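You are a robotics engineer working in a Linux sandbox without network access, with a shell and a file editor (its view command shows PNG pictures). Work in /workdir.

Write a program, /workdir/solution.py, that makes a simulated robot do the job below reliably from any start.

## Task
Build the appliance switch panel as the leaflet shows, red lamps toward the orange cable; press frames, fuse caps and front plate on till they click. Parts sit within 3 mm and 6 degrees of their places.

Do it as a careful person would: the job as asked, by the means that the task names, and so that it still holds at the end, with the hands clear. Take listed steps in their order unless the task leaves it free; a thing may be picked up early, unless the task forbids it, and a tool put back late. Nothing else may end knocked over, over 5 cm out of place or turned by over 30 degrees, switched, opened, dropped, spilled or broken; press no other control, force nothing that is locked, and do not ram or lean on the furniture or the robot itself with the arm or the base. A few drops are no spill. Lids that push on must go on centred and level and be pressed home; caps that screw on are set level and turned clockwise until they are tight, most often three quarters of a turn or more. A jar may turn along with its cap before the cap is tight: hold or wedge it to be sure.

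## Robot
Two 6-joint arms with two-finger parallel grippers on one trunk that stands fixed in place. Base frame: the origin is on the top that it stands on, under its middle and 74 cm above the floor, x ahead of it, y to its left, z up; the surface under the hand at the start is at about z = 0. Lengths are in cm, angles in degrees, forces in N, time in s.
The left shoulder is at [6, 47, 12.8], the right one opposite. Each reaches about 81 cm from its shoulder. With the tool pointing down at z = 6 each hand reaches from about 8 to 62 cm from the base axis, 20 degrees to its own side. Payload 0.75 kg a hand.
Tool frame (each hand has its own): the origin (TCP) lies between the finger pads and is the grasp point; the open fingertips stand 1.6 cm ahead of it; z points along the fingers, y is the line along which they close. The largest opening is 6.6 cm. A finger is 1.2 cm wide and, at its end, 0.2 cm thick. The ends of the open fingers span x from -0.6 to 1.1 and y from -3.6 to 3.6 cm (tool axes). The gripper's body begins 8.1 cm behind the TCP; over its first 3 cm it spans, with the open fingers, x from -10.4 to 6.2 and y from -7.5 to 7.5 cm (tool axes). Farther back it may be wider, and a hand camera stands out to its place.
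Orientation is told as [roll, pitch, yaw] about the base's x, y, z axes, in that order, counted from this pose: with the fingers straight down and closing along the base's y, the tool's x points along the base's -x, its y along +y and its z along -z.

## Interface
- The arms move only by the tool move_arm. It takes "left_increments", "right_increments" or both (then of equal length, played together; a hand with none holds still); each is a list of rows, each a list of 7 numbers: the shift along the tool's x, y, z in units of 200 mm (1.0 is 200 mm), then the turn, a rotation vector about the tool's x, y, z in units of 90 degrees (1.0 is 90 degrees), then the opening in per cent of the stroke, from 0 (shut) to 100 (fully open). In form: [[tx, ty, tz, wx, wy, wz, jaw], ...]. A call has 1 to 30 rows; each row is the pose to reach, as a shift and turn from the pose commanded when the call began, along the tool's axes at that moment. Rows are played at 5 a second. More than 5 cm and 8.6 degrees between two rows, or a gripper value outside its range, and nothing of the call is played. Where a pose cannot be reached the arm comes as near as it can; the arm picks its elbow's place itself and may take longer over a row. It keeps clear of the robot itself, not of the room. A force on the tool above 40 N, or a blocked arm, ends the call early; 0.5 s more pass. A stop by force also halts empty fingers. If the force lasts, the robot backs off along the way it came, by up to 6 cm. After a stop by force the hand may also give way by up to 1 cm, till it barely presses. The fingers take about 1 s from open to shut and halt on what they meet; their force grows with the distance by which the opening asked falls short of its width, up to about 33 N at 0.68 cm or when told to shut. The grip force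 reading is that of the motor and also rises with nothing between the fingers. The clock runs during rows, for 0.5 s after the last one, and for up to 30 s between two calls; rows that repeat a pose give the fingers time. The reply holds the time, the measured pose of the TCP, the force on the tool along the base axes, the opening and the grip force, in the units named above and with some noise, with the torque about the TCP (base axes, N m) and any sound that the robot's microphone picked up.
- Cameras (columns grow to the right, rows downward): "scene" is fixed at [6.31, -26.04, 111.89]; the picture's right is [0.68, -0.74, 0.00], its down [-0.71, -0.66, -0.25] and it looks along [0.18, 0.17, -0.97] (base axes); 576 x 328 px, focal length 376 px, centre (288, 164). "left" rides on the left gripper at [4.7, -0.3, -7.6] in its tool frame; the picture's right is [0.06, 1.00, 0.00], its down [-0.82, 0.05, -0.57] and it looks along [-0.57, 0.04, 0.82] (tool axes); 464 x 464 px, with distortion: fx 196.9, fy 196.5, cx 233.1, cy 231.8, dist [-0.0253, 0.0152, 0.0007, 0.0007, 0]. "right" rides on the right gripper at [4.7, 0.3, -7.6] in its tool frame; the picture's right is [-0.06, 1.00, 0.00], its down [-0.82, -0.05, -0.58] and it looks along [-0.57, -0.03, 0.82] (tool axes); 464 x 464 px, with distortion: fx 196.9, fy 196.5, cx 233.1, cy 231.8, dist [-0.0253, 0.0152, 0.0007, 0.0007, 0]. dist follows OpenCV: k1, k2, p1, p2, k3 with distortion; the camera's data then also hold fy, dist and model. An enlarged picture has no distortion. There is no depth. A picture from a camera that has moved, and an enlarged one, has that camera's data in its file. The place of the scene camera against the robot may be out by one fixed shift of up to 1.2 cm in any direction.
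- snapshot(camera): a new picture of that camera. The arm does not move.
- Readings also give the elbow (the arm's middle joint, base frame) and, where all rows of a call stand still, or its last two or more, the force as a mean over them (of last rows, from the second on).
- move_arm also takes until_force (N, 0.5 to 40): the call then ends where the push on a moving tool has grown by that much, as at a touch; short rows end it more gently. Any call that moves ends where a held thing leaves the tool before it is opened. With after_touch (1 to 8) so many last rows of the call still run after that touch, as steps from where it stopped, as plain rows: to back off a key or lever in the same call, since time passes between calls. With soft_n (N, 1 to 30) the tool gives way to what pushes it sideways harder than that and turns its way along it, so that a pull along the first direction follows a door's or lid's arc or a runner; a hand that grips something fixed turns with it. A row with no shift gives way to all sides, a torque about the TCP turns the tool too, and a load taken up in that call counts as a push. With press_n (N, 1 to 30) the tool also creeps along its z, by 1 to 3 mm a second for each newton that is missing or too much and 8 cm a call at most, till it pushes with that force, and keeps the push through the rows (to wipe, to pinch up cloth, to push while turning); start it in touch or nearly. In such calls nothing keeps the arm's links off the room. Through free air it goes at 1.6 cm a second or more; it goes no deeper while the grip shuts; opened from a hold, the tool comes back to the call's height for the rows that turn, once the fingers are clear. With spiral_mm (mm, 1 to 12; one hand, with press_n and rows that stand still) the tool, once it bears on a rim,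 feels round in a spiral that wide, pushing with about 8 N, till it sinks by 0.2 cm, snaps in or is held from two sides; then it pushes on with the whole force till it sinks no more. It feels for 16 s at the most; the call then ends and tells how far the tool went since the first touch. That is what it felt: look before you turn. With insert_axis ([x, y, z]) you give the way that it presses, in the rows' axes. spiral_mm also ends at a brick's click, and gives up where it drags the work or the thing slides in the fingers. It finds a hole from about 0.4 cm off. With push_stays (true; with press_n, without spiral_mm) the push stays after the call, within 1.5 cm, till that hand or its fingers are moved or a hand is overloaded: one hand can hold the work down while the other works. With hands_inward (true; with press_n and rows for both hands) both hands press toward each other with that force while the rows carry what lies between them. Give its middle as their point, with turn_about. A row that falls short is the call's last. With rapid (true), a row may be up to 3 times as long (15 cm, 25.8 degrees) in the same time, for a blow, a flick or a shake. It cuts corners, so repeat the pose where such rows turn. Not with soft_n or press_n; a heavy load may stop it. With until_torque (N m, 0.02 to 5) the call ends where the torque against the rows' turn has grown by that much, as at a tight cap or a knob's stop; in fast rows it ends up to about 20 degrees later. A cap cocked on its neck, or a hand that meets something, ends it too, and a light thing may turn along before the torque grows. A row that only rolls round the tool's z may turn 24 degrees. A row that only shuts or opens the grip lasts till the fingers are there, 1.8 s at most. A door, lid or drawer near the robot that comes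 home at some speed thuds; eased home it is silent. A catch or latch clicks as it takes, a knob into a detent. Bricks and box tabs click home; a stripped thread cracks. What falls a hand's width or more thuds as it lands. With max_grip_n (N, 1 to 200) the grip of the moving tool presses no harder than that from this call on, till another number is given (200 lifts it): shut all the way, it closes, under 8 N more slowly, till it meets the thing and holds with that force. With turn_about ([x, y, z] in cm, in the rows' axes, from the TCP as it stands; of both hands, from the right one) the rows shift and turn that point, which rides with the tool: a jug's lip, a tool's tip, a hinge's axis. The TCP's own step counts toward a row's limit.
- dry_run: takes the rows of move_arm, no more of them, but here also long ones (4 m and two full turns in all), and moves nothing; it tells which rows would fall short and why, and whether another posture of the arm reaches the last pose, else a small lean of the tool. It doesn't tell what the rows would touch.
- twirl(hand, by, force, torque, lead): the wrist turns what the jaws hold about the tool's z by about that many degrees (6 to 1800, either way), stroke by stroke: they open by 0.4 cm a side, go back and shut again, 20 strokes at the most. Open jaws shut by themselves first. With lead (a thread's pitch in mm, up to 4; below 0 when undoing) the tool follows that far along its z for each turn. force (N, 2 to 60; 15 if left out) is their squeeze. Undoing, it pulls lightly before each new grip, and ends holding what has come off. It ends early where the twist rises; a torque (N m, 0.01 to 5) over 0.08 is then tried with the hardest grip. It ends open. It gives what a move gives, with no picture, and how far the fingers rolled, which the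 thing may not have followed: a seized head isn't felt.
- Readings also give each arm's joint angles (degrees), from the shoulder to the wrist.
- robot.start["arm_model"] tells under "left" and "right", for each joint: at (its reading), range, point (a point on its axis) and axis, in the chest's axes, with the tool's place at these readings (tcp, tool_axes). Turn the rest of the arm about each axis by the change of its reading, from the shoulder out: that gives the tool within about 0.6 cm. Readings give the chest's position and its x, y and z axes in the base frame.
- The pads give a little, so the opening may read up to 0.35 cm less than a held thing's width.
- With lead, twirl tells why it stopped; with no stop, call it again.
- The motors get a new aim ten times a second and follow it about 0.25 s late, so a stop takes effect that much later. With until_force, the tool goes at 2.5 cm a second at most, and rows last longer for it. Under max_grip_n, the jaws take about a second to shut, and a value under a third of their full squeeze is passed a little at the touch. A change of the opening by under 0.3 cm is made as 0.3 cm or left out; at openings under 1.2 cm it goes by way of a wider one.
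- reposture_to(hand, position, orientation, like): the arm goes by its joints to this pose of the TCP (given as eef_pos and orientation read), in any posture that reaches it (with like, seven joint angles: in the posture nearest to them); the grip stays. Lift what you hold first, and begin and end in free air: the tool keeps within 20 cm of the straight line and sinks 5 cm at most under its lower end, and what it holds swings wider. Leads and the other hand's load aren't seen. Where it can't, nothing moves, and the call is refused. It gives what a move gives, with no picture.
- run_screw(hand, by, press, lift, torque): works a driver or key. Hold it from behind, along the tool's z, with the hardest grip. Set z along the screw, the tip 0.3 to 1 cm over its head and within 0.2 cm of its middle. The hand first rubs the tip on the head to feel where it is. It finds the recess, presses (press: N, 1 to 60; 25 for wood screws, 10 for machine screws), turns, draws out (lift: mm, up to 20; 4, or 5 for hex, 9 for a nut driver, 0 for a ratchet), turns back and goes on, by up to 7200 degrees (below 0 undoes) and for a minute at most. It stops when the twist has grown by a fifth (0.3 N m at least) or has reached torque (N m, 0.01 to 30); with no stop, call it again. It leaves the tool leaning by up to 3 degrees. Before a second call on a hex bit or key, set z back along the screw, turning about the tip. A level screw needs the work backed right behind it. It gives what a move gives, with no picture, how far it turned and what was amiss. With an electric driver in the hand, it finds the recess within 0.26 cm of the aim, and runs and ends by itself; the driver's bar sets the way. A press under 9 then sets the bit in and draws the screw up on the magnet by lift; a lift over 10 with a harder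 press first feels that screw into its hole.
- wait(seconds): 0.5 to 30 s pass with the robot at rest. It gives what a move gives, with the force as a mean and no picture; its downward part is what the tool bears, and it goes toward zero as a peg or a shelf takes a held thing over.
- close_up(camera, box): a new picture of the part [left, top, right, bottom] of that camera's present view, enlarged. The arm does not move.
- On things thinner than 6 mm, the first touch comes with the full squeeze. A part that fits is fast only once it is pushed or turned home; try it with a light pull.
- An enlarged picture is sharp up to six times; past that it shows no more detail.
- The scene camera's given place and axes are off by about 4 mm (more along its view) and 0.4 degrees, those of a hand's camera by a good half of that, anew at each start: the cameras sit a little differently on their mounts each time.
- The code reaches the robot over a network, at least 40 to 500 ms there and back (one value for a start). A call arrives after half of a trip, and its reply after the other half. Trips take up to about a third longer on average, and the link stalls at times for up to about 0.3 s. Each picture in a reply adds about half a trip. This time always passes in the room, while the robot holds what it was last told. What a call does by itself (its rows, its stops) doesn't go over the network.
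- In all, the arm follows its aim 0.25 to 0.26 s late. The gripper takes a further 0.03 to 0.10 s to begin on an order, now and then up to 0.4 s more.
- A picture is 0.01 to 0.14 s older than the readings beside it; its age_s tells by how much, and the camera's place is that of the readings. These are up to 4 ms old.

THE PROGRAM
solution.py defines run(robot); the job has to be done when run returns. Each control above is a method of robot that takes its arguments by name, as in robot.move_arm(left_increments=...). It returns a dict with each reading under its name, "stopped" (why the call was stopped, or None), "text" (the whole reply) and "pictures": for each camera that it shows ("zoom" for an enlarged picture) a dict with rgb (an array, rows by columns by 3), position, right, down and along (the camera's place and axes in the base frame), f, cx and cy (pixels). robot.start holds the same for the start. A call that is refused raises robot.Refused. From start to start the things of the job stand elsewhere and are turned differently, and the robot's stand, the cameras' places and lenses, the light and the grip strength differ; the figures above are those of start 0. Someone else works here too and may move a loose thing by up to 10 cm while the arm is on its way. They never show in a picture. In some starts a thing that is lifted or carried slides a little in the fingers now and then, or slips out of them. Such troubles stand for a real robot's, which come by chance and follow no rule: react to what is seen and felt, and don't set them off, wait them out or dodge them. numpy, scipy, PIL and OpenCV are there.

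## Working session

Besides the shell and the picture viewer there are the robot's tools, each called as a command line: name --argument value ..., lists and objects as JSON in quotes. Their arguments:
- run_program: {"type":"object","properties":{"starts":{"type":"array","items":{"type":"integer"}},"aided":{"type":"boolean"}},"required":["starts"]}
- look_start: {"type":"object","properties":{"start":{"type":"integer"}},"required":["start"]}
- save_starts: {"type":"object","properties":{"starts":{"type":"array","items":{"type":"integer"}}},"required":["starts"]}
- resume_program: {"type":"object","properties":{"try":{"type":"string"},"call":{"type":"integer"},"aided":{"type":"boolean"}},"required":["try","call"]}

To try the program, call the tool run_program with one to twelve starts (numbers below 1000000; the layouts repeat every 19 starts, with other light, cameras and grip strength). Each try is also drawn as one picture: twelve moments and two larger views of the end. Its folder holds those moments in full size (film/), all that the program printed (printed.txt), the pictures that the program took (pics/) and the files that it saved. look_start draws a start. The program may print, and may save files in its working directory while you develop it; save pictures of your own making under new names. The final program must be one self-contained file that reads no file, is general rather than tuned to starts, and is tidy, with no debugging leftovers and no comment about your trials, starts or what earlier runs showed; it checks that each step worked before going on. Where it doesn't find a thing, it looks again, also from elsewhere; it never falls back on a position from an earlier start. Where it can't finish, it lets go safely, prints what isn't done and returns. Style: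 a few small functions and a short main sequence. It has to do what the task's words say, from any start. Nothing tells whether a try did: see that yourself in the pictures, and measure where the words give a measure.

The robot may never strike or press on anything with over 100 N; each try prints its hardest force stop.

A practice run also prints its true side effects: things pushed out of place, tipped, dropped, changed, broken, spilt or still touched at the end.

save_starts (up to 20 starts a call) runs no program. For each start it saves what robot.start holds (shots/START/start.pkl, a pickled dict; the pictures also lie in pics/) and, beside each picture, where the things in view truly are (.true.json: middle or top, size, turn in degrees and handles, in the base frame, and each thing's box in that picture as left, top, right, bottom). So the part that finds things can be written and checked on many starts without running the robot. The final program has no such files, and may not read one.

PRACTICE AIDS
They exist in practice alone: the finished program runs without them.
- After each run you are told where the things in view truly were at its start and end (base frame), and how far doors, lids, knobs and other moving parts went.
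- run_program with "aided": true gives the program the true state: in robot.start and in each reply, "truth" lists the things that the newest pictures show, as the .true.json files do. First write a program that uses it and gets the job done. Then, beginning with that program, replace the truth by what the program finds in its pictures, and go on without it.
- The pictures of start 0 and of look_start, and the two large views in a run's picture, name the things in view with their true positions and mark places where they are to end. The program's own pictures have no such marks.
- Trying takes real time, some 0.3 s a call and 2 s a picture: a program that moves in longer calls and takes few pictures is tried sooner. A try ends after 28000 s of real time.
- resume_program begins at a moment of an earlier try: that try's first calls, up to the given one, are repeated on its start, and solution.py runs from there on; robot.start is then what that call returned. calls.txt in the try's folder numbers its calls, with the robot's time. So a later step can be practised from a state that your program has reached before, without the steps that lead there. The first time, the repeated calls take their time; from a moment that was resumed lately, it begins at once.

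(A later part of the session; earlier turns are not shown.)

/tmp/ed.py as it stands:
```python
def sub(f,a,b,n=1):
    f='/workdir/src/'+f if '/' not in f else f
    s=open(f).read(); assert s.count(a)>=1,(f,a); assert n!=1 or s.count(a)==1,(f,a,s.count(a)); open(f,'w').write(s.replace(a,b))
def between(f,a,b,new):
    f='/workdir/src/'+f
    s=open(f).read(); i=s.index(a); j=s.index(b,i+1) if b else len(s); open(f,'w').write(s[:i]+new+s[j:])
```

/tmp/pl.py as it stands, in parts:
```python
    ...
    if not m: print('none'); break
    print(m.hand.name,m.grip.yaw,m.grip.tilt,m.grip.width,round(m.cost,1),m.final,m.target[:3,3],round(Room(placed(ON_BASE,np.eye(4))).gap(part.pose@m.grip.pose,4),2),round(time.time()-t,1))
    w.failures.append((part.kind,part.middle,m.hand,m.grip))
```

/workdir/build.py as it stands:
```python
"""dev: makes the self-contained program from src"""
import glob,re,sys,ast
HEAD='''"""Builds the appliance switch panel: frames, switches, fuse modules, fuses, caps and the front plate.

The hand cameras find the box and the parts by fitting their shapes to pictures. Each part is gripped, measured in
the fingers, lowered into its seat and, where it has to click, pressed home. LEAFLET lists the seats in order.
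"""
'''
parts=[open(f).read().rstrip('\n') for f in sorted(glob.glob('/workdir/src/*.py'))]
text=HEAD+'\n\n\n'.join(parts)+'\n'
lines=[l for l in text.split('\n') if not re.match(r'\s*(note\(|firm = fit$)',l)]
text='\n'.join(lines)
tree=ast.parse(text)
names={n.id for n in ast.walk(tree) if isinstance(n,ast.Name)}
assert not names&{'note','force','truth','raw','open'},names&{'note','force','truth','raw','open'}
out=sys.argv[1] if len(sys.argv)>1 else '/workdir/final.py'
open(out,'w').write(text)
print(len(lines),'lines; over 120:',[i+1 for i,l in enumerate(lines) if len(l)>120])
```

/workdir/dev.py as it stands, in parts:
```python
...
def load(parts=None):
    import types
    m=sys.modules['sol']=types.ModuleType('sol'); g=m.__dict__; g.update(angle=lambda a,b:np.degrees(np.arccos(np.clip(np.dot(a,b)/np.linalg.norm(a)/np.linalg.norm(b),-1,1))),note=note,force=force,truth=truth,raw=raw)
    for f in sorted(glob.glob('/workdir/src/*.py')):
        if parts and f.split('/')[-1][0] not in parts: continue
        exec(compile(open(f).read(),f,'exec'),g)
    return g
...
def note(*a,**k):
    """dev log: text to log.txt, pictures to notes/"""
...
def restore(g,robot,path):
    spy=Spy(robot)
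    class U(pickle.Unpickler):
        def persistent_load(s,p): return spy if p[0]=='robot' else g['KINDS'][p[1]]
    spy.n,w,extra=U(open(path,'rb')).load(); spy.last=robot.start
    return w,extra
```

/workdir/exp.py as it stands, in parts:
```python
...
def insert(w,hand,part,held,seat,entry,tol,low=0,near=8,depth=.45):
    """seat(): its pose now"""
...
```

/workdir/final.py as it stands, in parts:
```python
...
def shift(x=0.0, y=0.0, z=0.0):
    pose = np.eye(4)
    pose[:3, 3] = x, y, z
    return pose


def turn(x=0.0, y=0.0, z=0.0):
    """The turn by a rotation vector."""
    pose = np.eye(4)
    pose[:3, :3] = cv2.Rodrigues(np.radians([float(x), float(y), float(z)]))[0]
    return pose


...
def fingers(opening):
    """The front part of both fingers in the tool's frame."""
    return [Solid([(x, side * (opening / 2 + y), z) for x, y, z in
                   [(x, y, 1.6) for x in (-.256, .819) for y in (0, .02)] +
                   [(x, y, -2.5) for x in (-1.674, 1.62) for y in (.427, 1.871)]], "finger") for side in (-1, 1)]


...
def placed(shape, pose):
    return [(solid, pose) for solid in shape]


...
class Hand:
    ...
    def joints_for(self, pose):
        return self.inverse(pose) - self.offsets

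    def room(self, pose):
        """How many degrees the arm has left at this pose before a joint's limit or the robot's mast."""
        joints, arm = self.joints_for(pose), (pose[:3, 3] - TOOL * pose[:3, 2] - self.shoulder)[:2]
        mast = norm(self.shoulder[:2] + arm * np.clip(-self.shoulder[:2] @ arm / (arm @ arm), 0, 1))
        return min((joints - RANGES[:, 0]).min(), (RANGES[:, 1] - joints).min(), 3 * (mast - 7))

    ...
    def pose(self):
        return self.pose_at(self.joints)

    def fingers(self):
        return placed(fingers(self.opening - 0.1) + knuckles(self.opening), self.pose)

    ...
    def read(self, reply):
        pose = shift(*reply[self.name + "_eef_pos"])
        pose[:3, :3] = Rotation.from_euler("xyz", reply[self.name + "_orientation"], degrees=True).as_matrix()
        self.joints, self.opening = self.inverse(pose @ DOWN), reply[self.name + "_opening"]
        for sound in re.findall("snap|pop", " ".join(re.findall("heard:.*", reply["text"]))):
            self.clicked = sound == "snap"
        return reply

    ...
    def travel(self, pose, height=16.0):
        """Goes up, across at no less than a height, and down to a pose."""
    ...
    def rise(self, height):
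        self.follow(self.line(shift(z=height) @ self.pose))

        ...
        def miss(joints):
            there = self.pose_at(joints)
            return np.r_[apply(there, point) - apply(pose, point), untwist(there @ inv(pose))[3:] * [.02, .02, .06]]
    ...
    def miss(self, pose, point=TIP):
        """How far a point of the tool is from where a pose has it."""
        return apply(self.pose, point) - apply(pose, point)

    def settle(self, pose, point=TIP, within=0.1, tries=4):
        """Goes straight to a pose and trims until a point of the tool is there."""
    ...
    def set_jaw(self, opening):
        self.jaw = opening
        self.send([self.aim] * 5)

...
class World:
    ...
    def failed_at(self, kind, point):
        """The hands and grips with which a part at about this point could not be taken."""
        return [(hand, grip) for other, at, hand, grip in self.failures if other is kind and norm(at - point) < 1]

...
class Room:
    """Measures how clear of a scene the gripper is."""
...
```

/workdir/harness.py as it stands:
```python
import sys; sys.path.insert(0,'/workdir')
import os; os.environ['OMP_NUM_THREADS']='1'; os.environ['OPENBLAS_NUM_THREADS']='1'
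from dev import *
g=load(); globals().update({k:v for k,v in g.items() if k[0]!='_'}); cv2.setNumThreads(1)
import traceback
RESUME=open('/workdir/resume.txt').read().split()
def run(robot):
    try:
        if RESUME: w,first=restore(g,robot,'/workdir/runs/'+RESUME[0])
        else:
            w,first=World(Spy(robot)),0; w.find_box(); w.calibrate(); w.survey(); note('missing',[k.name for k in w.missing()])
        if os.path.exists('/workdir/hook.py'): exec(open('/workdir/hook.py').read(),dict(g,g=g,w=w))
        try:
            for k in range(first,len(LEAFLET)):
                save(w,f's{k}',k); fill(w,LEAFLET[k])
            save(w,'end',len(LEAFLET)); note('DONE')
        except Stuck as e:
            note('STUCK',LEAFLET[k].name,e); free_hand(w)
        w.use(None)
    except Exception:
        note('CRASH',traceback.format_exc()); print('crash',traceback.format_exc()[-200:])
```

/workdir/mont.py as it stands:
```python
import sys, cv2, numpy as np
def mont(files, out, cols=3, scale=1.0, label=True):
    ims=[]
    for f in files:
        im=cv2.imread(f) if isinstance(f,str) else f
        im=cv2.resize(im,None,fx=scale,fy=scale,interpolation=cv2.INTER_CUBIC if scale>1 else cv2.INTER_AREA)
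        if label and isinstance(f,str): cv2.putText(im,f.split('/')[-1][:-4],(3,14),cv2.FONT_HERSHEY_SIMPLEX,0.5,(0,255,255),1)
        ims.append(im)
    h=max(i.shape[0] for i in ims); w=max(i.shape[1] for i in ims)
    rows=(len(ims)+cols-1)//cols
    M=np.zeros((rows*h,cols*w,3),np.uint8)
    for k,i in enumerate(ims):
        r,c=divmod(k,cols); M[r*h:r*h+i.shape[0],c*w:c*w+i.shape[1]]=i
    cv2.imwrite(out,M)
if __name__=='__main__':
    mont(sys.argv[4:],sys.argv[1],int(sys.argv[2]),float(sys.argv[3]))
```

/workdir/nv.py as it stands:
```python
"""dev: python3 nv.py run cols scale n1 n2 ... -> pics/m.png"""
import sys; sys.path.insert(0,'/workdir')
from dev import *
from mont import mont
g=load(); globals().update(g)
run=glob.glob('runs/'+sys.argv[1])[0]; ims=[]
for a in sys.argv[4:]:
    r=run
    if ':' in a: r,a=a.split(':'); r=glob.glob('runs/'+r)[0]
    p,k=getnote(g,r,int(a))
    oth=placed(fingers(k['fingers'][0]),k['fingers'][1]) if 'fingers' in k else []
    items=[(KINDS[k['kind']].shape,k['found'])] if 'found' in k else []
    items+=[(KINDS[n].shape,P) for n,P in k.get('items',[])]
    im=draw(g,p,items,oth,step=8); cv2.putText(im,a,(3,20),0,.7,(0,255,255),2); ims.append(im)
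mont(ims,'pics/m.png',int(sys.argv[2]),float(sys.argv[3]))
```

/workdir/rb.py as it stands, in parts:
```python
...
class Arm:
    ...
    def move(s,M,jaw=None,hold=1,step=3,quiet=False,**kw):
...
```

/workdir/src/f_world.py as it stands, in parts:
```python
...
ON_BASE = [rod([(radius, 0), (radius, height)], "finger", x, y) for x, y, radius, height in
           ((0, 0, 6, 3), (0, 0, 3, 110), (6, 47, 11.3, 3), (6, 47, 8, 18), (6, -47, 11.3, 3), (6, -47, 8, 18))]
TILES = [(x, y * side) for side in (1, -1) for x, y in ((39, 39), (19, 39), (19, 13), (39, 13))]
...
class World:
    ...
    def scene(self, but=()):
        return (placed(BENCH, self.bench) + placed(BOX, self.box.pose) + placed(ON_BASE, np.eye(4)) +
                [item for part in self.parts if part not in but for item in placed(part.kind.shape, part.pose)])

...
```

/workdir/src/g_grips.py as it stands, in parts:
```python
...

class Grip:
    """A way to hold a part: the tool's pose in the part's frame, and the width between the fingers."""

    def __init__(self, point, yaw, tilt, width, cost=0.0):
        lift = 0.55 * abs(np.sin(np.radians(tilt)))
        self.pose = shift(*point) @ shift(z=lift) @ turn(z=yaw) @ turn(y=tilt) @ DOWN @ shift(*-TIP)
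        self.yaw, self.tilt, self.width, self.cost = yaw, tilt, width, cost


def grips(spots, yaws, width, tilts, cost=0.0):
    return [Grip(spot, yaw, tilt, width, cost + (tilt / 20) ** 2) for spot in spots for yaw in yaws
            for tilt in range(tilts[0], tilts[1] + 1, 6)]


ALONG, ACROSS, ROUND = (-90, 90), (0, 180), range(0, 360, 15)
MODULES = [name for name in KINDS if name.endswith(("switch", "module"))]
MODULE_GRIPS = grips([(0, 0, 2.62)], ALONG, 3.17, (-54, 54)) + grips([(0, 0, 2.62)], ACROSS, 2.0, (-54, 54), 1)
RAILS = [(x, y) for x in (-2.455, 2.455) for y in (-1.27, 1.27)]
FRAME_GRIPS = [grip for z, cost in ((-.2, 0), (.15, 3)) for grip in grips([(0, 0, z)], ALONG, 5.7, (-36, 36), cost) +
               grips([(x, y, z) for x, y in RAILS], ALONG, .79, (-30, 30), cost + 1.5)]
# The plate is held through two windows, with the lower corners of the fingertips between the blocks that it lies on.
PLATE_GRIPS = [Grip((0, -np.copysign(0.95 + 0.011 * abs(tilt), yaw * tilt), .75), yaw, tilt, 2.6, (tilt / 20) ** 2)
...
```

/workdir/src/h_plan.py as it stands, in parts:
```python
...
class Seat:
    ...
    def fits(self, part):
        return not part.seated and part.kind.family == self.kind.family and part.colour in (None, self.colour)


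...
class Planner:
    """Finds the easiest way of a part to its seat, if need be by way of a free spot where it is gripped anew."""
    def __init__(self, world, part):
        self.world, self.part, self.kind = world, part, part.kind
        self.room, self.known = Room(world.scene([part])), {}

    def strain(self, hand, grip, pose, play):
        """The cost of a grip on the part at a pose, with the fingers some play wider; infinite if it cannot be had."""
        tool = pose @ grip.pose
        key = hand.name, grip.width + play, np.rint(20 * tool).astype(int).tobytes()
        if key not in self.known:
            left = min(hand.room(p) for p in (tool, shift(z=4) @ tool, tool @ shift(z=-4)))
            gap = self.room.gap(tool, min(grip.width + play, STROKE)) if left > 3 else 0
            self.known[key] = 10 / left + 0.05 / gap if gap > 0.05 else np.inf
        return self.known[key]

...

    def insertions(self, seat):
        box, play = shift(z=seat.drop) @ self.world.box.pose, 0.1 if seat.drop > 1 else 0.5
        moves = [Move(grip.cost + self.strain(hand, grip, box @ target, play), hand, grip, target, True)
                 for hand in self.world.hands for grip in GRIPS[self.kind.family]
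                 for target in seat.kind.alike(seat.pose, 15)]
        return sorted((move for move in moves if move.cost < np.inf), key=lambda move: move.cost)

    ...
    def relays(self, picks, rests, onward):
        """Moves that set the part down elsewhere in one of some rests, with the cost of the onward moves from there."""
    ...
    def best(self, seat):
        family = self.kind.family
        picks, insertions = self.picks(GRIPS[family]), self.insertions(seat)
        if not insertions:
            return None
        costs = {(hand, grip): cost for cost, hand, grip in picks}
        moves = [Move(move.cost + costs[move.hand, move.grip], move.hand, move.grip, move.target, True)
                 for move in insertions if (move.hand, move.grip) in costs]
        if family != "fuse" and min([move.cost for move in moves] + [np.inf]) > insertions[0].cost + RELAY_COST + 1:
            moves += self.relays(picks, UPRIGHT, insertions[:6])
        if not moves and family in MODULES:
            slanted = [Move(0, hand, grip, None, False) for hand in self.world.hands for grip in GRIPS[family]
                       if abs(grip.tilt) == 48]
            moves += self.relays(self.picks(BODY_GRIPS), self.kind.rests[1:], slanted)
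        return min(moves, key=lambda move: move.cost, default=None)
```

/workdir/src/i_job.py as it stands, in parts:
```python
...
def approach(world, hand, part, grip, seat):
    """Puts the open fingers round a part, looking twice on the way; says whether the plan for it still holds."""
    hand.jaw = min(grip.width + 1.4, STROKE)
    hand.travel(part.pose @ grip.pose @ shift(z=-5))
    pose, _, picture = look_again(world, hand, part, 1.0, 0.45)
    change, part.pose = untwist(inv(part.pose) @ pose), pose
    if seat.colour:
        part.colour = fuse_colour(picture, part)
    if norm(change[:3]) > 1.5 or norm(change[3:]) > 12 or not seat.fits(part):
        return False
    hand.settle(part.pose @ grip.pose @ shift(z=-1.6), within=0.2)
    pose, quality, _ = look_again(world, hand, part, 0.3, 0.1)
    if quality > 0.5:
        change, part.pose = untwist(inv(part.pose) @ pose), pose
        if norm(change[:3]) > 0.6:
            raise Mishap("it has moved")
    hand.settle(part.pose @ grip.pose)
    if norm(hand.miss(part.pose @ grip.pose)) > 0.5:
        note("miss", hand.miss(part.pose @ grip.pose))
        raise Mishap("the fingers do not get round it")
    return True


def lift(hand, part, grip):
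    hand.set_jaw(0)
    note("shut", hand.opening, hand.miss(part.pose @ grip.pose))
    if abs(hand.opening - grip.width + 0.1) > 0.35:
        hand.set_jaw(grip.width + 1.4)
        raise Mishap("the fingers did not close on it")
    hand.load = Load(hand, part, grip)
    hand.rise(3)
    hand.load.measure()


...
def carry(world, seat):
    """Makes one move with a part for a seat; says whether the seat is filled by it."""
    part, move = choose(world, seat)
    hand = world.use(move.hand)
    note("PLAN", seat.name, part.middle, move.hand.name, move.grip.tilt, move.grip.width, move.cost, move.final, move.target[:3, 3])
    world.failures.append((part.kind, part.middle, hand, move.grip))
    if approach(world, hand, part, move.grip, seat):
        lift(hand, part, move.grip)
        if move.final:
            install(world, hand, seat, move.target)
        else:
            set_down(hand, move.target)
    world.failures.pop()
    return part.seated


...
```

```bash
cd /workdir && cat > /tmp/pl2.py <<'E'
import sys; sys.path.insert(0,'/workdir')
from dev import *
g=load(); globals().update({k:v for k,v in g.items() if k[0]!='_'})
class R: start={}; Refused=Exception
w,first=restore(g,R(),'/workdir/runs/'+sys.argv[1])
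seat=LEAFLET[first]
part=[p for p in w.parts if seat.fits(p)][0]
print(part.pose, part.middle)
P=Planner(w,part); h=w.hands[0]
base=Room(placed(ON_BASE,np.eye(4))); rest=Room(placed(BENCH,w.bench))
for grip in GRIPS[part.kind.family]+BODY_GRIPS:
    tool=part.pose@grip.pose
    if tool[2,2]>-0.3: continue
    o=min(grip.width+1.2,STROKE)
    print(grip.yaw,grip.tilt,grip.width,'lean',round(g['angle'](tool[:3,2],(0,0,-1))),'room',np.round([h.room(p) for p in (tool,shift(z=4)@tool,tool@shift(z=-4))]),'base',round(base.gap(tool,o),2),'bench',round(rest.gap(tool,o),2),np.round(h.joints_for(tool)))
E
python3 /tmp/pl2.py 035_start78/s3.pkl; python3 nv.py 035_start78 4 0.5 $(grep -A2 "^PLAN green" runs/035_start78/log.txt | grep -o "#[0-9]*" | head -4 | tr -d '#')
```

```text
[[ 0.53  0.06 -0.84 16.36]
 [-0.85  0.04 -0.53 34.52]
 [ 0.    1.    0.07  1.2 ]
 [ 0.    0.    0.    1.  ]] [14.81 33.53  1.33]
-90 -54 3.17 lean 32 room [22. 25. 27.] base 0.07 bench 0.99 [-96.  -7. 150.  29.  63.  32.]
-90 -48 3.17 lean 38 room [24. 26. 29.] base 0.19 bench 0.94 [-100.   -2.  148.   31.   66.   26.]
-90 -42 3.17 lean 44 room [25. 27. 31.] base 0.64 bench 0.18 [-103.    3.  147.   33.   69.   22.]
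-90 -36 3.17 lean 50 room [27. 29. 33.] base 1.06 bench -1.33 [-105.    8.  145.   34.   73.   18.]
-90 -30 3.17 lean 56 room [29. 30. 35.] base 1.16 bench -1.4 [-107.   13.  143.   35.   76.   15.]
-90 -24 3.17 lean 62 room [31. 31. 35.] base 1.08 bench -1.11 [-109.   18.  141.   35.   79.   12.]
-90 -18 3.17 lean 68 room [33. 32. 32.] base 1.13 bench -1.56 [-110.   24.  139.   36.   82.    9.]
90 18 3.17 lean 68 room [-3.  2. -1.] base 1.06 bench -1.6 [-110.   22.  140.   36.   83. -170.]
90 24 3.17 lean 62 room [-1.  5.  2.] base 1.01 bench -0.52 [-108.   17.  142.   36.   80. -168.]
90 30 3.17 lean 56 room [2. 8. 4.] base 0.45 bench 0.57 [-107.   12.  144.   35.   76. -165.]
90 36 3.17 lean 50 room [ 6. 11.  8.] base 0.1 bench 0.84 [-105.    7.  145.   34.   73. -161.]
90 42 3.17 lean 44 room [10. 15. 11.] base -0.05 bench 0.89 [-102.    1.  147.   33.   70. -157.]
90 48 3.17 lean 38 room [14. 20. 16.] base -0.21 bench 0.94 [ -99.   -4.  149.   32.   66. -153.]
90 54 3.17 lean 32 room [20. 25. 21.] base -0.1 bench 0.99 [ -95.   -8.  150.   30.   63. -147.]
-90 -150 3.95 lean 64 room [1. 6. 3.] base 0.87 bench -1.02 [ -6.  19. 140. -33.  81. 166.]
-90 -140 3.95 lean 54 room [ 5. 11.  7.] base 0.4 bench -0.4 [ -9.  11. 144. -32.  75. 162.]
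-90 -130 3.95 lean 44 room [12. 17. 13.] base -0.05 bench 0.54 [-13.   2. 147. -31.  70. 155.]
-90 -120 3.95 lean 34 room [20. 25. 22.] base -0.16 bench 0.83 [-19.  -6. 150. -28.  64. 147.]
-90 -110 3.95 lean 24 room [20. 24. 25.] base -0.05 bench 0.92 [-27. -14. 152. -24.  58. 136.]
-90 -100 3.95 lean 14 room [18. 23. 23.] base -0.04 bench 1.02 [-37. -20. 154. -16.  53. 120.]
-90 -90 3.95 lean 4 room [17. 22. 22.] base -0.33 bench 1.12 [-50. -23. 155.  -4.  50. 100.]
-90 -80 3.95 lean 6 room [17. 22. 22.] base -0.48 bench 1.1 [-63. -23. 155.   9.  50.  78.]
-90 -70 3.95 lean 16 room [18. 22. 22.] base -0.08 bench 1.0 [-76. -20. 154.  21.  53.  58.]
-90 -60 3.95 lean 26 room [19. 23. 24.] base -0.22 bench 0.9 [-86. -14. 153.  29.  57.  42.]
90 60 3.95 lean 26 room [19. 22. 23.] base -0.01 bench 0.9 [ -85.  -15.  153.   29.   58. -137.]
90 70 3.95 lean 16 room [17. 22. 22.] base -0.03 bench 1.0 [ -74.  -20.  155.   21.   53. -120.]
90 80 3.95 lean 6 room [17. 22. 22.] base -0.42 bench 1.1 [ -61.  -23.  155.    9.   50. -100.]
90 90 3.95 lean 4 room [17. 22. 22.] base -0.21 bench 1.12 [-48. -23. 155.  -4.  50. -78.]
90 100 3.95 lean 14 room [18. 23. 23.] base -0.07 bench 1.02 [-36. -19. 154. -15.  53. -58.]
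90 110 3.95 lean 24 room [20. 24. 25.] base -0.25 bench 0.92 [-26. -13. 152. -23.  58. -43.]
90 120 3.95 lean 34 room [23. 26. 28.] base 0.14 bench 0.73 [-18.  -5. 149. -28.  63. -32.]
90 130 3.95 lean 44 room [26. 28. 31.] base 0.63 bench -1.17 [-12.   3. 146. -31.  69. -24.]
90 140 3.95 lean 54 room [29. 30. 34.] base 0.81 bench -1.24 [ -8.  12. 143. -32.  75. -18.]
90 150 3.95 lean 64 room [32. 32. 34.] base 0.98 bench -1.97 [ -5.  21. 140. -33.  81. -13.]
```

View /workdir/pics/m.png

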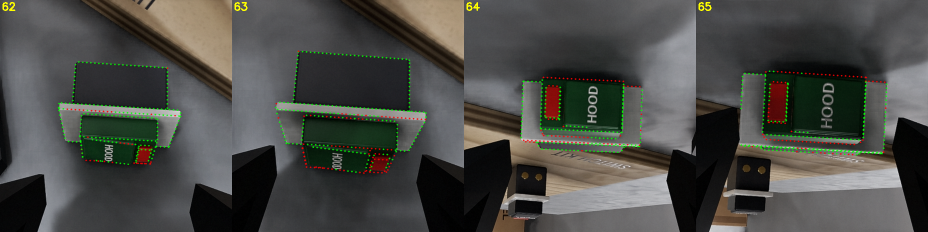

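```bash
cd /workdir && python3 - <<'E'
exec(open('/tmp/ed.py').read())
between('g_grips.py','class Grip:','ALONG, ACROSS','''class Grip:
    """A way to hold a part: the tool's pose in the part's frame, and the width between the fingers. To keep off an
    obstacle the tool may come at the part from somewhat aside, opened wider, and draw it to the middle as it shuts."""

    def __init__(self, point, yaw, tilt, width, cost=0.0, aside=0.0):
        lift = 0.55 * abs(np.sin(np.radians(tilt)))
        self.pose = shift(*point) @ shift(z=lift) @ turn(z=yaw) @ turn(y=tilt) @ DOWN @ shift(*-TIP)
        self.yaw, self.tilt, self.width, self.cost, self.aside = yaw, tilt, width, cost, aside
        self.way, self.opening = (yaw, width, aside), min(width + 1.4 + 2 * abs(aside), STROKE)

    def round(self, part, back=0.0):
        """The tool's pose with the open fingers round a part, or some way back from there."""
        return part.pose @ self.pose @ shift(y=self.aside, z=-back)


def grips(spots, yaws, width, tilts, cost=0.0, asides=(0,)):
    return [Grip(spot, yaw, tilt, width, cost + (tilt / 20) ** 2 + abs(aside), aside) for spot in spots for yaw in yaws
            for tilt in range(tilts[0], tilts[1] + 1, 6) for aside in asides]


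''')
sub('g_grips.py','''MODULE_GRIPS = grips([(0, 0, 2.62)], ALONG, 3.17, (-54, 54)) + grips([(0, 0, 2.62)], ACROSS, 2.0, (-54, 54), 1)''','''MODULE_GRIPS = [grip for yaws, width, cost in ((ALONG, 3.17, 0), (ACROSS, 2.0, 1))
                for grip in grips([(0, 0, 2.62)], yaws, width, (-54, 54), cost, (0, -1, 1))]''')
between('h_plan.py','    def strain(','    def insertions(','''    def strain(self, hand, grip, pose, play, aside=0.0):
        """The cost of a grip on the part at a pose, with the fingers some play wider; infinite if it cannot be had."""
        tool, opening = pose @ grip.pose @ shift(y=aside), min(grip.width + play + 2 * abs(aside), STROKE)
        key = hand.name, opening, np.rint(20 * tool).astype(int).tobytes()
        if key not in self.known:
            left = min(hand.room(p) for p in (tool, shift(z=4) @ tool, tool @ shift(z=-4)))
            gap = self.room.gap(tool, opening) if left > 3 else 0
            self.known[key] = 10 / left + 0.05 / gap if gap > 0.05 else np.inf
        return self.known[key]

    def picks(self, grips):
        """The grips that can be had where the part lies, with their costs. A way of gripping that has failed here
        costs more, and after two failures it is given up."""
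        failed = [(hand, grip.way) for hand, grip in self.world.failed_at(self.kind, self.part.middle)]
        options = [(self.strain(hand, grip, self.part.pose, 1.2, grip.aside), failed.count((hand, grip.way)), hand, grip)
                   for hand in self.world.hands for grip in grips]
        return [(cost + grip.cost / 4 + 2 * tries, hand, grip)
                for cost, tries, hand, grip in options if cost < np.inf and tries < 2]

''')
sub('i_job.py','''    hand.jaw = min(grip.width + 1.4, STROKE)
    hand.travel(part.pose @ grip.pose @ shift(z=-5))''','''    hand.jaw = grip.opening
    hand.travel(grip.round(part, 5))''')
sub('i_job.py','hand.settle(part.pose @ grip.pose @ shift(z=-1.6), within=0.2)','hand.settle(grip.round(part, 1.6), within=0.2)')
sub('i_job.py','''    hand.settle(part.pose @ grip.pose)
    if norm(hand.miss(part.pose @ grip.pose)) > 0.5:
        note("miss", hand.miss(part.pose @ grip.pose))''','''    hand.settle(grip.round(part))
    if norm(hand.miss(grip.round(part))) > 0.5:
        note("miss", hand.miss(grip.round(part)))''')
sub('i_job.py','hand.set_jaw(grip.width + 1.4)','hand.set_jaw(grip.opening)')
sub('i_job.py','move.grip.tilt, move.grip.width,','move.grip.tilt, move.grip.width, move.grip.aside,')
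E
sed -i 's/m.grip.width,round/m.grip.width,m.grip.aside,round/; s/part.pose@m.grip.pose,4/m.grip.round(part),4/' /tmp/pl.py; python3 /tmp/pl.py 035_start78/s3.pkl; grep -n "saved s3" runs/035_start78/log.txt
```

```text
left -90 -42 3.17 0 6.9 False [24.  16.   1.2] 0.64 2.1
left 90 36 3.17 0 7.0 True [ 3.    1.27 -1.55] 0.1 2.3
left -90 -42 3.17 1 7.1 False [24.  16.   1.2] 1.56 2.3
left 90 42 3.17 -1 7.4 False [24.  16.   1.2] 0.95 2.3
left -90 -42 3.17 0 8.9 False [24.  16.   1.2] 0.64 2.1
left 90 36 3.17 0 9.0 True [ 3.    1.27 -1.55] 0.1 1.9
left -90 -42 3.17 1 9.1 False [24.  16.   1.2] 1.56 1.9
left 90 42 3.17 -1 9.4 False [24.  16.   1.2] 0.95 1.7
none
126:saved s3 at call 180 t 253.1 cpu 32
```

```bash
cd /workdir && python3 - <<'E'
exec(open('/tmp/ed.py').read())
between('g_grips.py','def grips(','ALONG, ACROSS','''def grips(spots, yaws, width, tilts, cost=0.0):
    return [Grip(spot, yaw, tilt, width, cost + (tilt / 20) ** 2) for spot in spots for yaw in yaws
            for tilt in range(tilts[0], tilts[1] + 1, 6)]


''')
between('g_grips.py','MODULE_GRIPS = ','RAILS =','''MODULE_GRIPS = grips([(0, 0, 2.62)], ALONG, 3.17, (-54, 54)) + grips([(0, 0, 2.62)], ACROSS, 2.0, (-54, 54), 1)
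ASIDE_GRIPS = [Grip((0, 0, 2.62), grip.yaw, grip.tilt, grip.width, grip.cost, aside)
               for grip in MODULE_GRIPS for aside in (-1, 1)]
''')
sub('h_plan.py','''        self.room, self.known = Room(world.scene([part])), {}
''','''        self.room, self.known = Room(world.scene([part])), {}
        self.failed = [(hand, grip.way) for hand, grip in world.failed_at(part.kind, part.middle)]
''')
between('h_plan.py','        failed = [(hand, grip.way) for hand, grip in self','    def insertions(','''        options = [(self.strain(hand, grip, self.part.pose, 1.2, grip.aside), hand, grip)
                   for hand in self.world.hands for grip in grips if self.failed.count((hand, grip.way)) < 2]
        return [(cost + grip.cost / 4 + 2 * self.failed.count((hand, grip.way)), hand, grip)
                for cost, hand, grip in options if cost < np.inf]

''')
sub('h_plan.py','''        if not moves and family in MODULES:
''','''        if family in MODULES and (self.failed or not moves):
            moves += self.relays(self.picks(ASIDE_GRIPS), UPRIGHT, insertions[:6])
        if family in MODULES and not moves:
''')
sub('f_world.py','(6, 47, 8, 18), (6, -47, 11.3, 3), (6, -47, 8, 18)','(6, 47, 8.8, 18), (6, -47, 11.3, 3), (6, -47, 8.8, 18)')
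E
python3 /tmp/pl.py 035_start78/s3.pkl; python3 /tmp/pl.py 033_start65/s4.pkl; cp harness.py solution.py; echo 035_start78/s3.pkl > resume.txt; cat > hook.py <<'E'
del LEAFLET[4:]
E
```

```text
left -90 -42 3.17 1 6.9 False [24.  16.   1.2] 0.77 1.9
left 90 42 3.17 -1 7.5 False [24.  16.   1.2] 0.16 2.0
left -90 -42 3.17 1 8.9 False [24.  16.   1.2] 0.77 1.9
left 90 42 3.17 -1 9.5 False [24.  16.   1.2] 0.16 1.7
none
left -90 -54 3.17 0.0 8.1 False [24.  20.   1.2] 0.16 0.7
left 90 36 3.17 -1 6.7 False [24.  20.   1.2] 0.49 1.5
left -90 -54 3.17 1 7.7 False [24.  20.   1.2] 1.1 1.5
left 90 36 3.17 -1 8.7 False [24.  20.   1.2] 0.49 1.4
left -90 -54 3.17 1 9.7 False [24.  20.   1.2] 1.1 1.0
left -90 -54 3.17 0.0 10.1 False [24.  20.   1.2] 0.16 1.1
left 90 110 3.95 0.0 4.6 False [24.   20.    2.28] 6.95 4.2
left -90 -90 3.95 0.0 4.7 False [24.   16.    2.28] 1.13 3.6
left 90 110 3.95 0.0 6.6 False [24.   20.    2.28] 6.95 3.3
left -90 -90 3.95 0.0 6.7 False [24.   16.    2.28] 1.13 2.1
none
```

resume_program --try "035_start78" --call 180

```text
start 78: the program ran to its end; ended at 335 s after 44 calls; force stops 0; side effects: none; picture: runs/041_start78/film.png
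truly, at the start (base frame, cm): fridge switch module middle [16.4, 15.3, 1.9], turned 75.0 degrees; fuse module middle [37.1, -22.0, 3.3], turned 102.0 degrees; cartridge fuse middle [23.0, -15.1, 2.5], turned -90.0 degrees; hood switch module middle [14.8, 33.7, 1.2], turned -147.0 degrees; fuse module middle [45.9, -21.7, 3.3], turned 72.0 degrees; cartridge fuse middle [23.0, -22.3, 2.5], turned -90.0 degrees; fuse module middle [30.6, -39.3, 3.3], turned 77.0 degrees; cartridge fuse middle [23.0, -18.7, 2.5], turned -90.0 degrees; hob switch module middle [27.5, 22.8, 3.1], turned -77.0 degrees; fuse module middle [34.7, -32.3, 3.3], turned -171.0 degrees; cartridge fuse middle [23.0, -25.9, 2.5], turned -90.0 degrees; grid frame middle [45.5, 22.0, 2.3], turned -90.0 degrees; grid frame middle [36.7, 22.0, 2.3], turned -90.0 degrees; fuse cap middle [27.7, -14.0, 2.1], turned -90.0 degrees; fuse cap middle [27.7, -19.2, 2.1], turned -90.0 degrees; fuse cap middle [27.7, -24.4, 2.1], turned -90.0 degrees
truly, at the end (base frame, cm): fridge switch module middle [36.4, 4.9, 6.9], turned -90.0 degrees; fuse module middle [37.1, -22.0, 3.3], turned 102.0 degrees; cartridge fuse middle [23.0, -15.1, 2.5], turned -90.0 degrees; hood switch module middle [36.4, 2.3, 6.9], turned -90.0 degrees; fuse module middle [45.9, -21.7, 3.3], turned 72.0 degrees; cartridge fuse middle [23.0, -22.3, 2.5], turned -90.0 degrees; washer switch module middle [26.9, 36.7, 3.1], turned -77.0 degrees; fuse module middle [30.6, -39.3, 3.3], turned 77.0 degrees; cartridge fuse middle [23.0, -18.7, 2.5], turned -90.0 degrees; hob switch module middle [27.5, 22.8, 3.1], turned -77.0 degrees; fuse module middle [34.7, -32.3, 3.3], turned -171.0 degrees; cartridge fuse middle [23.0, -25.9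, 2.5], turned -90.0 degrees; grid frame middle [30.4, 1.0, 6.9], turned -90.0 degrees; grid frame middle [36.4, 1.0, 6.9], turned 90.0 degrees; fuse cap middle [27.7, -14.0, 2.1], turned -90.0 degrees; fuse cap middle [27.7, -19.2, 2.1], turned -90.0 degrees
```

```bash
cd /workdir && cut -c1-170 runs/041_start78/log.txt; python3 nv.py 041_start78 5 0.5 0 1 2 3 4
```

```text
saved s3 at call 180 t 253.7 cpu 1
PLAN green switch at x 3, y 1.27 in the box [14.81 33.53  1.33] left -42 3.17 1 6.85 False [24.  16.   1.2]
recognise green switch [14.86 33.49  1.33] 86 -57 0.69 0.69 #0
recognise green switch [14.85 33.47  1.33] 86 -57 0.68 0.68 #1
shut 3.08 [ 0.55 -0.85  0.01]
held 0.13 [ 0.22 -0.03  0.   -0.07 -0.   -0.16] 0.13 [ 0.22 -0.03  0.   -0.07 -0.   -0.16]  #2
held 0.15 [-0.   -0.02 -0.07 -0.04  0.   -0.12] 0.15 [-0.   -0.02 -0.07 -0.04  0.   -0.12]  #3
held 0.2 [ 0.   -0.11 -0.03  0.39 -0.   -0.09] 0.2 [ 0.   -0.11 -0.03  0.39 -0.   -0.09]  #4
PLAN green switch at x 3, y 1.27 in the box [24.   16.    3.04] left 6 3.17 0.0 1.03 True [ 3.    1.27 -1.55]
recognise green switch [23.93 15.85  3.27] 0 -60 0.86 0.86 #5
recognise green switch [23.98 15.89  3.26] 0 -60 0.79 0.79 #6
shut 3.08 [-0.1   0.03 -0.15]
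held 0.53 [ 0.01 -0.   -0.    0.12  0.05 -0.21] 0.53 [ 0.01 -0.   -0.    0.12  0.05 -0.21]  #7
held 0.52 [ 0.   -0.   -0.   -0.01  0.11 -0.01] 0.52 [ 0.   -0.   -0.   -0.01  0.11 -0.01]  #8
held 0.4 [-0.    0.01  0.08 -0.51 -0.04  0.49] 0.4 [-0.    0.01  0.08 -0.51 -0.04  0.49]  #9
panel [np.float64(0.56), np.float64(0.56)] 1239 [ 0.01  0.06  0.03 -0.06 -0.11  0.01] #10
over [ 0.07 -0.04  2.58 -0.14 -0.16  0.22] [ 2.1 -2.7 -2.1]
peck [ 0.27 -0.11  2.09] [-3.6  5.5  3.1]
  [214] move_arm spiral 321.2 | the left tool went since the first touch: [-0.44, 0.22, -2.17] / stopped in row 5 (left hand): it sank and bears again, or is held from tw
felt [-0.13  0.05 -0.09] [-1.8  2.  -0.5]
panel [np.float64(0.56), np.float64(0.56)] 1122 [-0.07 -0.02 -0.01 -0.07  0.09  0.38] #11
held 0.46 [ 0.    0.   -0.14  0.41  0.02 -0.34] 0.46 [ 0.    0.   -0.14  0.41  0.02 -0.34]  #12
seen [-0.04  0.05  0.07 -0.39 -0.29 -0.17]
panel [np.float64(0.56), np.float64(0.56)] 1355 [ 0.01  0.   -0.01  0.11 -0.05  0.04] #13
seated green switch 0.7 [-0.01  0.03 -0.05 -0.2  -0.17 -0.28] 0.74 [-0.01  0.18 -0.06  2.26 -0.17 -0.3 ]  #14
   truth [36.33  2.04  7.07] []
saved end at call 222 t 327.2 cpu 7
DONE
```

View /workdir/pics/m.png

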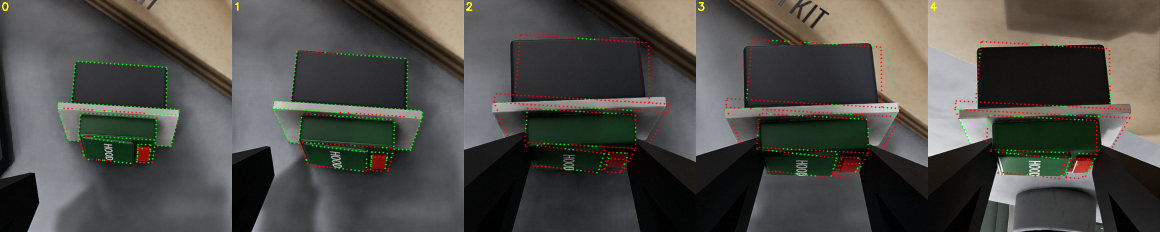

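```bash
cd /workdir && python3 - <<'E'
exec(open('/tmp/ed.py').read())
sub('i_job.py','''def lift(hand, part, grip):''','''def nudge(hand, part, grip):
    """Draws a part from aside to the middle of the fingers, and leaves it there to be gripped straight."""
    hand.set_jaw(0)
    hand.set_jaw(grip.width + 1.4)
    part.pose = grip.round(part) @ inv(grip.pose)
    hand.rise(4)


def lift(hand, part, grip):''')
sub('i_job.py','''    if approach(world, hand, part, move.grip, seat):
        lift(hand, part, move.grip)
''','''    ready = approach(world, hand, part, move.grip, seat)
    if ready and move.grip.aside:
        nudge(hand, part, move.grip)
    elif ready:
        lift(hand, part, move.grip)
''')
sub('g_grips.py','''To keep off an
    obstacle the tool may come at the part from somewhat aside, opened wider, and draw it to the middle as it shuts."""''','''To keep off
    an obstacle, the tool may come at the part from somewhat aside, opened wider."""''')
E
```

```text
(no output)
```

resume_program --try "035_start78" --call 180

```text
start 78: the program ran to its end; ended at 319 s after 35 calls; force stops 0; side effects: none; picture: runs/042_start78/film.png
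truly, at the start (base frame, cm): fridge switch module middle [16.4, 15.3, 1.9], turned 75.0 degrees; fuse module middle [37.1, -22.0, 3.3], turned 102.0 degrees; cartridge fuse middle [23.0, -15.1, 2.5], turned -90.0 degrees; hood switch module middle [14.8, 33.7, 1.2], turned -147.0 degrees; fuse module middle [45.9, -21.7, 3.3], turned 72.0 degrees; cartridge fuse middle [23.0, -22.3, 2.5], turned -90.0 degrees; fuse module middle [30.6, -39.3, 3.3], turned 77.0 degrees; cartridge fuse middle [23.0, -18.7, 2.5], turned -90.0 degrees; hob switch module middle [27.5, 22.8, 3.1], turned -77.0 degrees; fuse module middle [34.7, -32.3, 3.3], turned -171.0 degrees; cartridge fuse middle [23.0, -25.9, 2.5], turned -90.0 degrees; grid frame middle [45.5, 22.0, 2.3], turned -90.0 degrees; grid frame middle [36.7, 22.0, 2.3], turned -90.0 degrees; fuse cap middle [27.7, -14.0, 2.1], turned -90.0 degrees; fuse cap middle [27.7, -19.2, 2.1], turned -90.0 degrees; fuse cap middle [27.7, -24.4, 2.1], turned -90.0 degrees
truly, at the end (base frame, cm): fridge switch module middle [36.5, 4.9, 6.9], turned -90.0 degrees; fuse module middle [37.1, -22.0, 3.3], turned 102.0 degrees; cartridge fuse middle [23.0, -15.1, 2.5], turned -90.0 degrees; hood switch module middle [36.5, 2.2, 6.9], turned -90.0 degrees; fuse module middle [45.9, -21.7, 3.3], turned 72.0 degrees; cartridge fuse middle [23.0, -22.3, 2.5], turned -90.0 degrees; washer switch module middle [26.9, 36.7, 3.1], turned -77.0 degrees; fuse module middle [30.6, -39.3, 3.3], turned 77.0 degrees; cartridge fuse middle [23.0, -18.7, 2.5], turned -90.0 degrees; hob switch module middle [27.5, 22.8, 3.1], turned -77.0 degrees; fuse module middle [34.7, -32.3, 3.3], turned -171.0 degrees; cartridge fuse middle [23.0, -25.9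, 2.5], turned -90.0 degrees; grid frame middle [30.5, 1.0, 6.9], turned -90.0 degrees; grid frame middle [36.5, 1.0, 6.9], turned 90.0 degrees; fuse cap middle [27.7, -14.0, 2.1], turned -90.0 degrees; fuse cap middle [27.7, -19.2, 2.1], turned -90.0 degrees
```

```bash
cd /workdir && cut -c1-170 runs/042_start78/log.txt | head -16
```

```text
saved s3 at call 180 t 253.7 cpu 0
PLAN green switch at x 3, y 1.27 in the box [14.81 33.53  1.33] left -42 3.17 1 6.85 False [24.  16.   1.2]
recognise green switch [14.86 33.47  1.34] 86 -57 0.71 0.71 #0
recognise green switch [14.85 33.43  1.32] 86 -57 0.70 0.70 #1
PLAN green switch at x 3, y 1.27 in the box [15.39 32.59  1.32] left 36 3.17 0.0 6.33 True [ 3.    1.27 -1.55]
recognise green switch [15.57 32.88  1.35] 86 -51 0.66 0.66 #2
recognise green switch [15.58 32.85  1.34] 86 -51 0.53 0.53 #3
shut 3.08 [ 0.01 -0.01  0.04]
held 0.51 [-0.01  0.    0.    0.34  0.01 -0.23] 0.51 [-0.01  0.    0.    0.34  0.01 -0.23]  #4
held 0.43 [ 0.   -0.01  0.06 -0.48 -0.01  0.2 ] 0.43 [ 0.   -0.01  0.06 -0.48 -0.01  0.2 ]  #5
held 0.54 [-0.   -0.02  0.14  0.16  0.03  0.21] 0.54 [-0.   -0.02  0.14  0.16  0.03  0.21]  #6
panel [np.float64(0.64), np.float64(0.64)] 1422 [ 0.03  0.06 -0.02 -0.01 -0.15  0.17] #7
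over [-0.   -0.03  2.42 -0.12 -0.86 -0.22] [ 1.9 -3.7 -2.1]
peck [-0.02  0.13  1.29] [-3.4  3.9 -0.5]
down [ 0.01 -0.06 -0.15] [0.4 1.2 7.3]
seen [ 0.01 -0.05 -0.15  0.02 -0.08 -0.34]
```

```bash
cd /workdir && grep -l "slipped" runs/*/log.txt; for f in $(grep -l "slipped" runs/0[2-4]*/log.txt); do echo == $f; grep -B6 -A2 "slipped" $f | cut -c1-220; done | head -70
```

```text
runs/026_start13/log.txt
runs/030_start51/log.txt
== runs/026_start13/log.txt
recognise frame [36.74 21.73  2.36] 0 0 0.90 0.80 #31
recognise frame [36.73 21.73  2.34] 0 0 0.89 0.79 #32
shut 5.63 [0.01 0.14 0.13]
held 0.72 [ 0.04 -0.01  0.    0.11 -0.18 -0.06] 0.72 [ 0.04 -0.01  0.    0.11 -0.19 -0.06] #33
held 0.8 [-0.01  0.01  0.22 -0.19  0.26  0.05] 0.81 [-0.01  0.01  0.22 -0.17  0.28  0.05] #34
  [78] move_arm  122.8 | heard: thud / stopped in row 6 (left hand): the held thing left the tool; the commanded pose is now the measured one
MISHAP it slipped out of the fingers
scan [37.34 19.36  2.  ] #35
recognise frame [37.27 20.73  2.31] 1 9 0.93 0.91 #36
--
recognise yellow switch [16.79 17.67  2.31] 77 -10 0.76 0.85 #78
recognise yellow switch [16.77 17.71  2.33] 77 -11 0.62 0.74 #79
shut 1.9 [-0.21 -0.27  0.2 ]
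held 0.61 [ 0.02 -0.   -0.05  0.79  0.01 -1.53] 0.6 [ 0.02 -0.   -0.05  0.8   0.01 -1.53] #80
held 0.66 [-0.    0.    0.    0.56  0.07 -0.27] 0.65 [-0.    0.    0.    0.56  0.07 -0.28] #81
  [251] move_arm  378.0 | stopped in row 22 (left hand): the held thing left the tool; the commanded pose is now the measured one
MISHAP it slipped out of the fingers
scan [13.75  4.21  2.  ] #82
recognise yellow switch [12.48  1.14  1.38] 86 18 0.82 0.83 #83
== runs/030_start51/log.txt
recognise plate [ 45.25 -32.74   3.83] 0 0 0.63 0.63 #200
recognise plate [ 45.26 -32.94   3.81] 4 0 0.51 0.51 #201
shut 2.54 [-0.23  0.08  0.41]
held 0.54 [-0.13  0.01  0.    0.5  -0.56 -0.42] 0.74 [ 0.09 -0.01 -0.64  0.35 -6.24 -0.48] LOOSE #202
held 0.54 [-0.   -0.01 -0.01  0.2  -0.    0.05] 0.54 [-0.   -0.01 -0.01  0.2  -0.    0.05]  #203
  [697] move_arm  970.5 | stopped in row 14 (right hand): the held thing left the tool; the commanded pose is now the measured one
MISHAP it slipped out of the fingers
scan [33.73 -0.92  2.  ] #204
scan [26 -2  2] #205
```

```bash
cd /workdir && rm -f hook.py && : > resume.txt && cp harness.py solution.py && python3 build.py
```

```text
1473 lines; over 120: []
```

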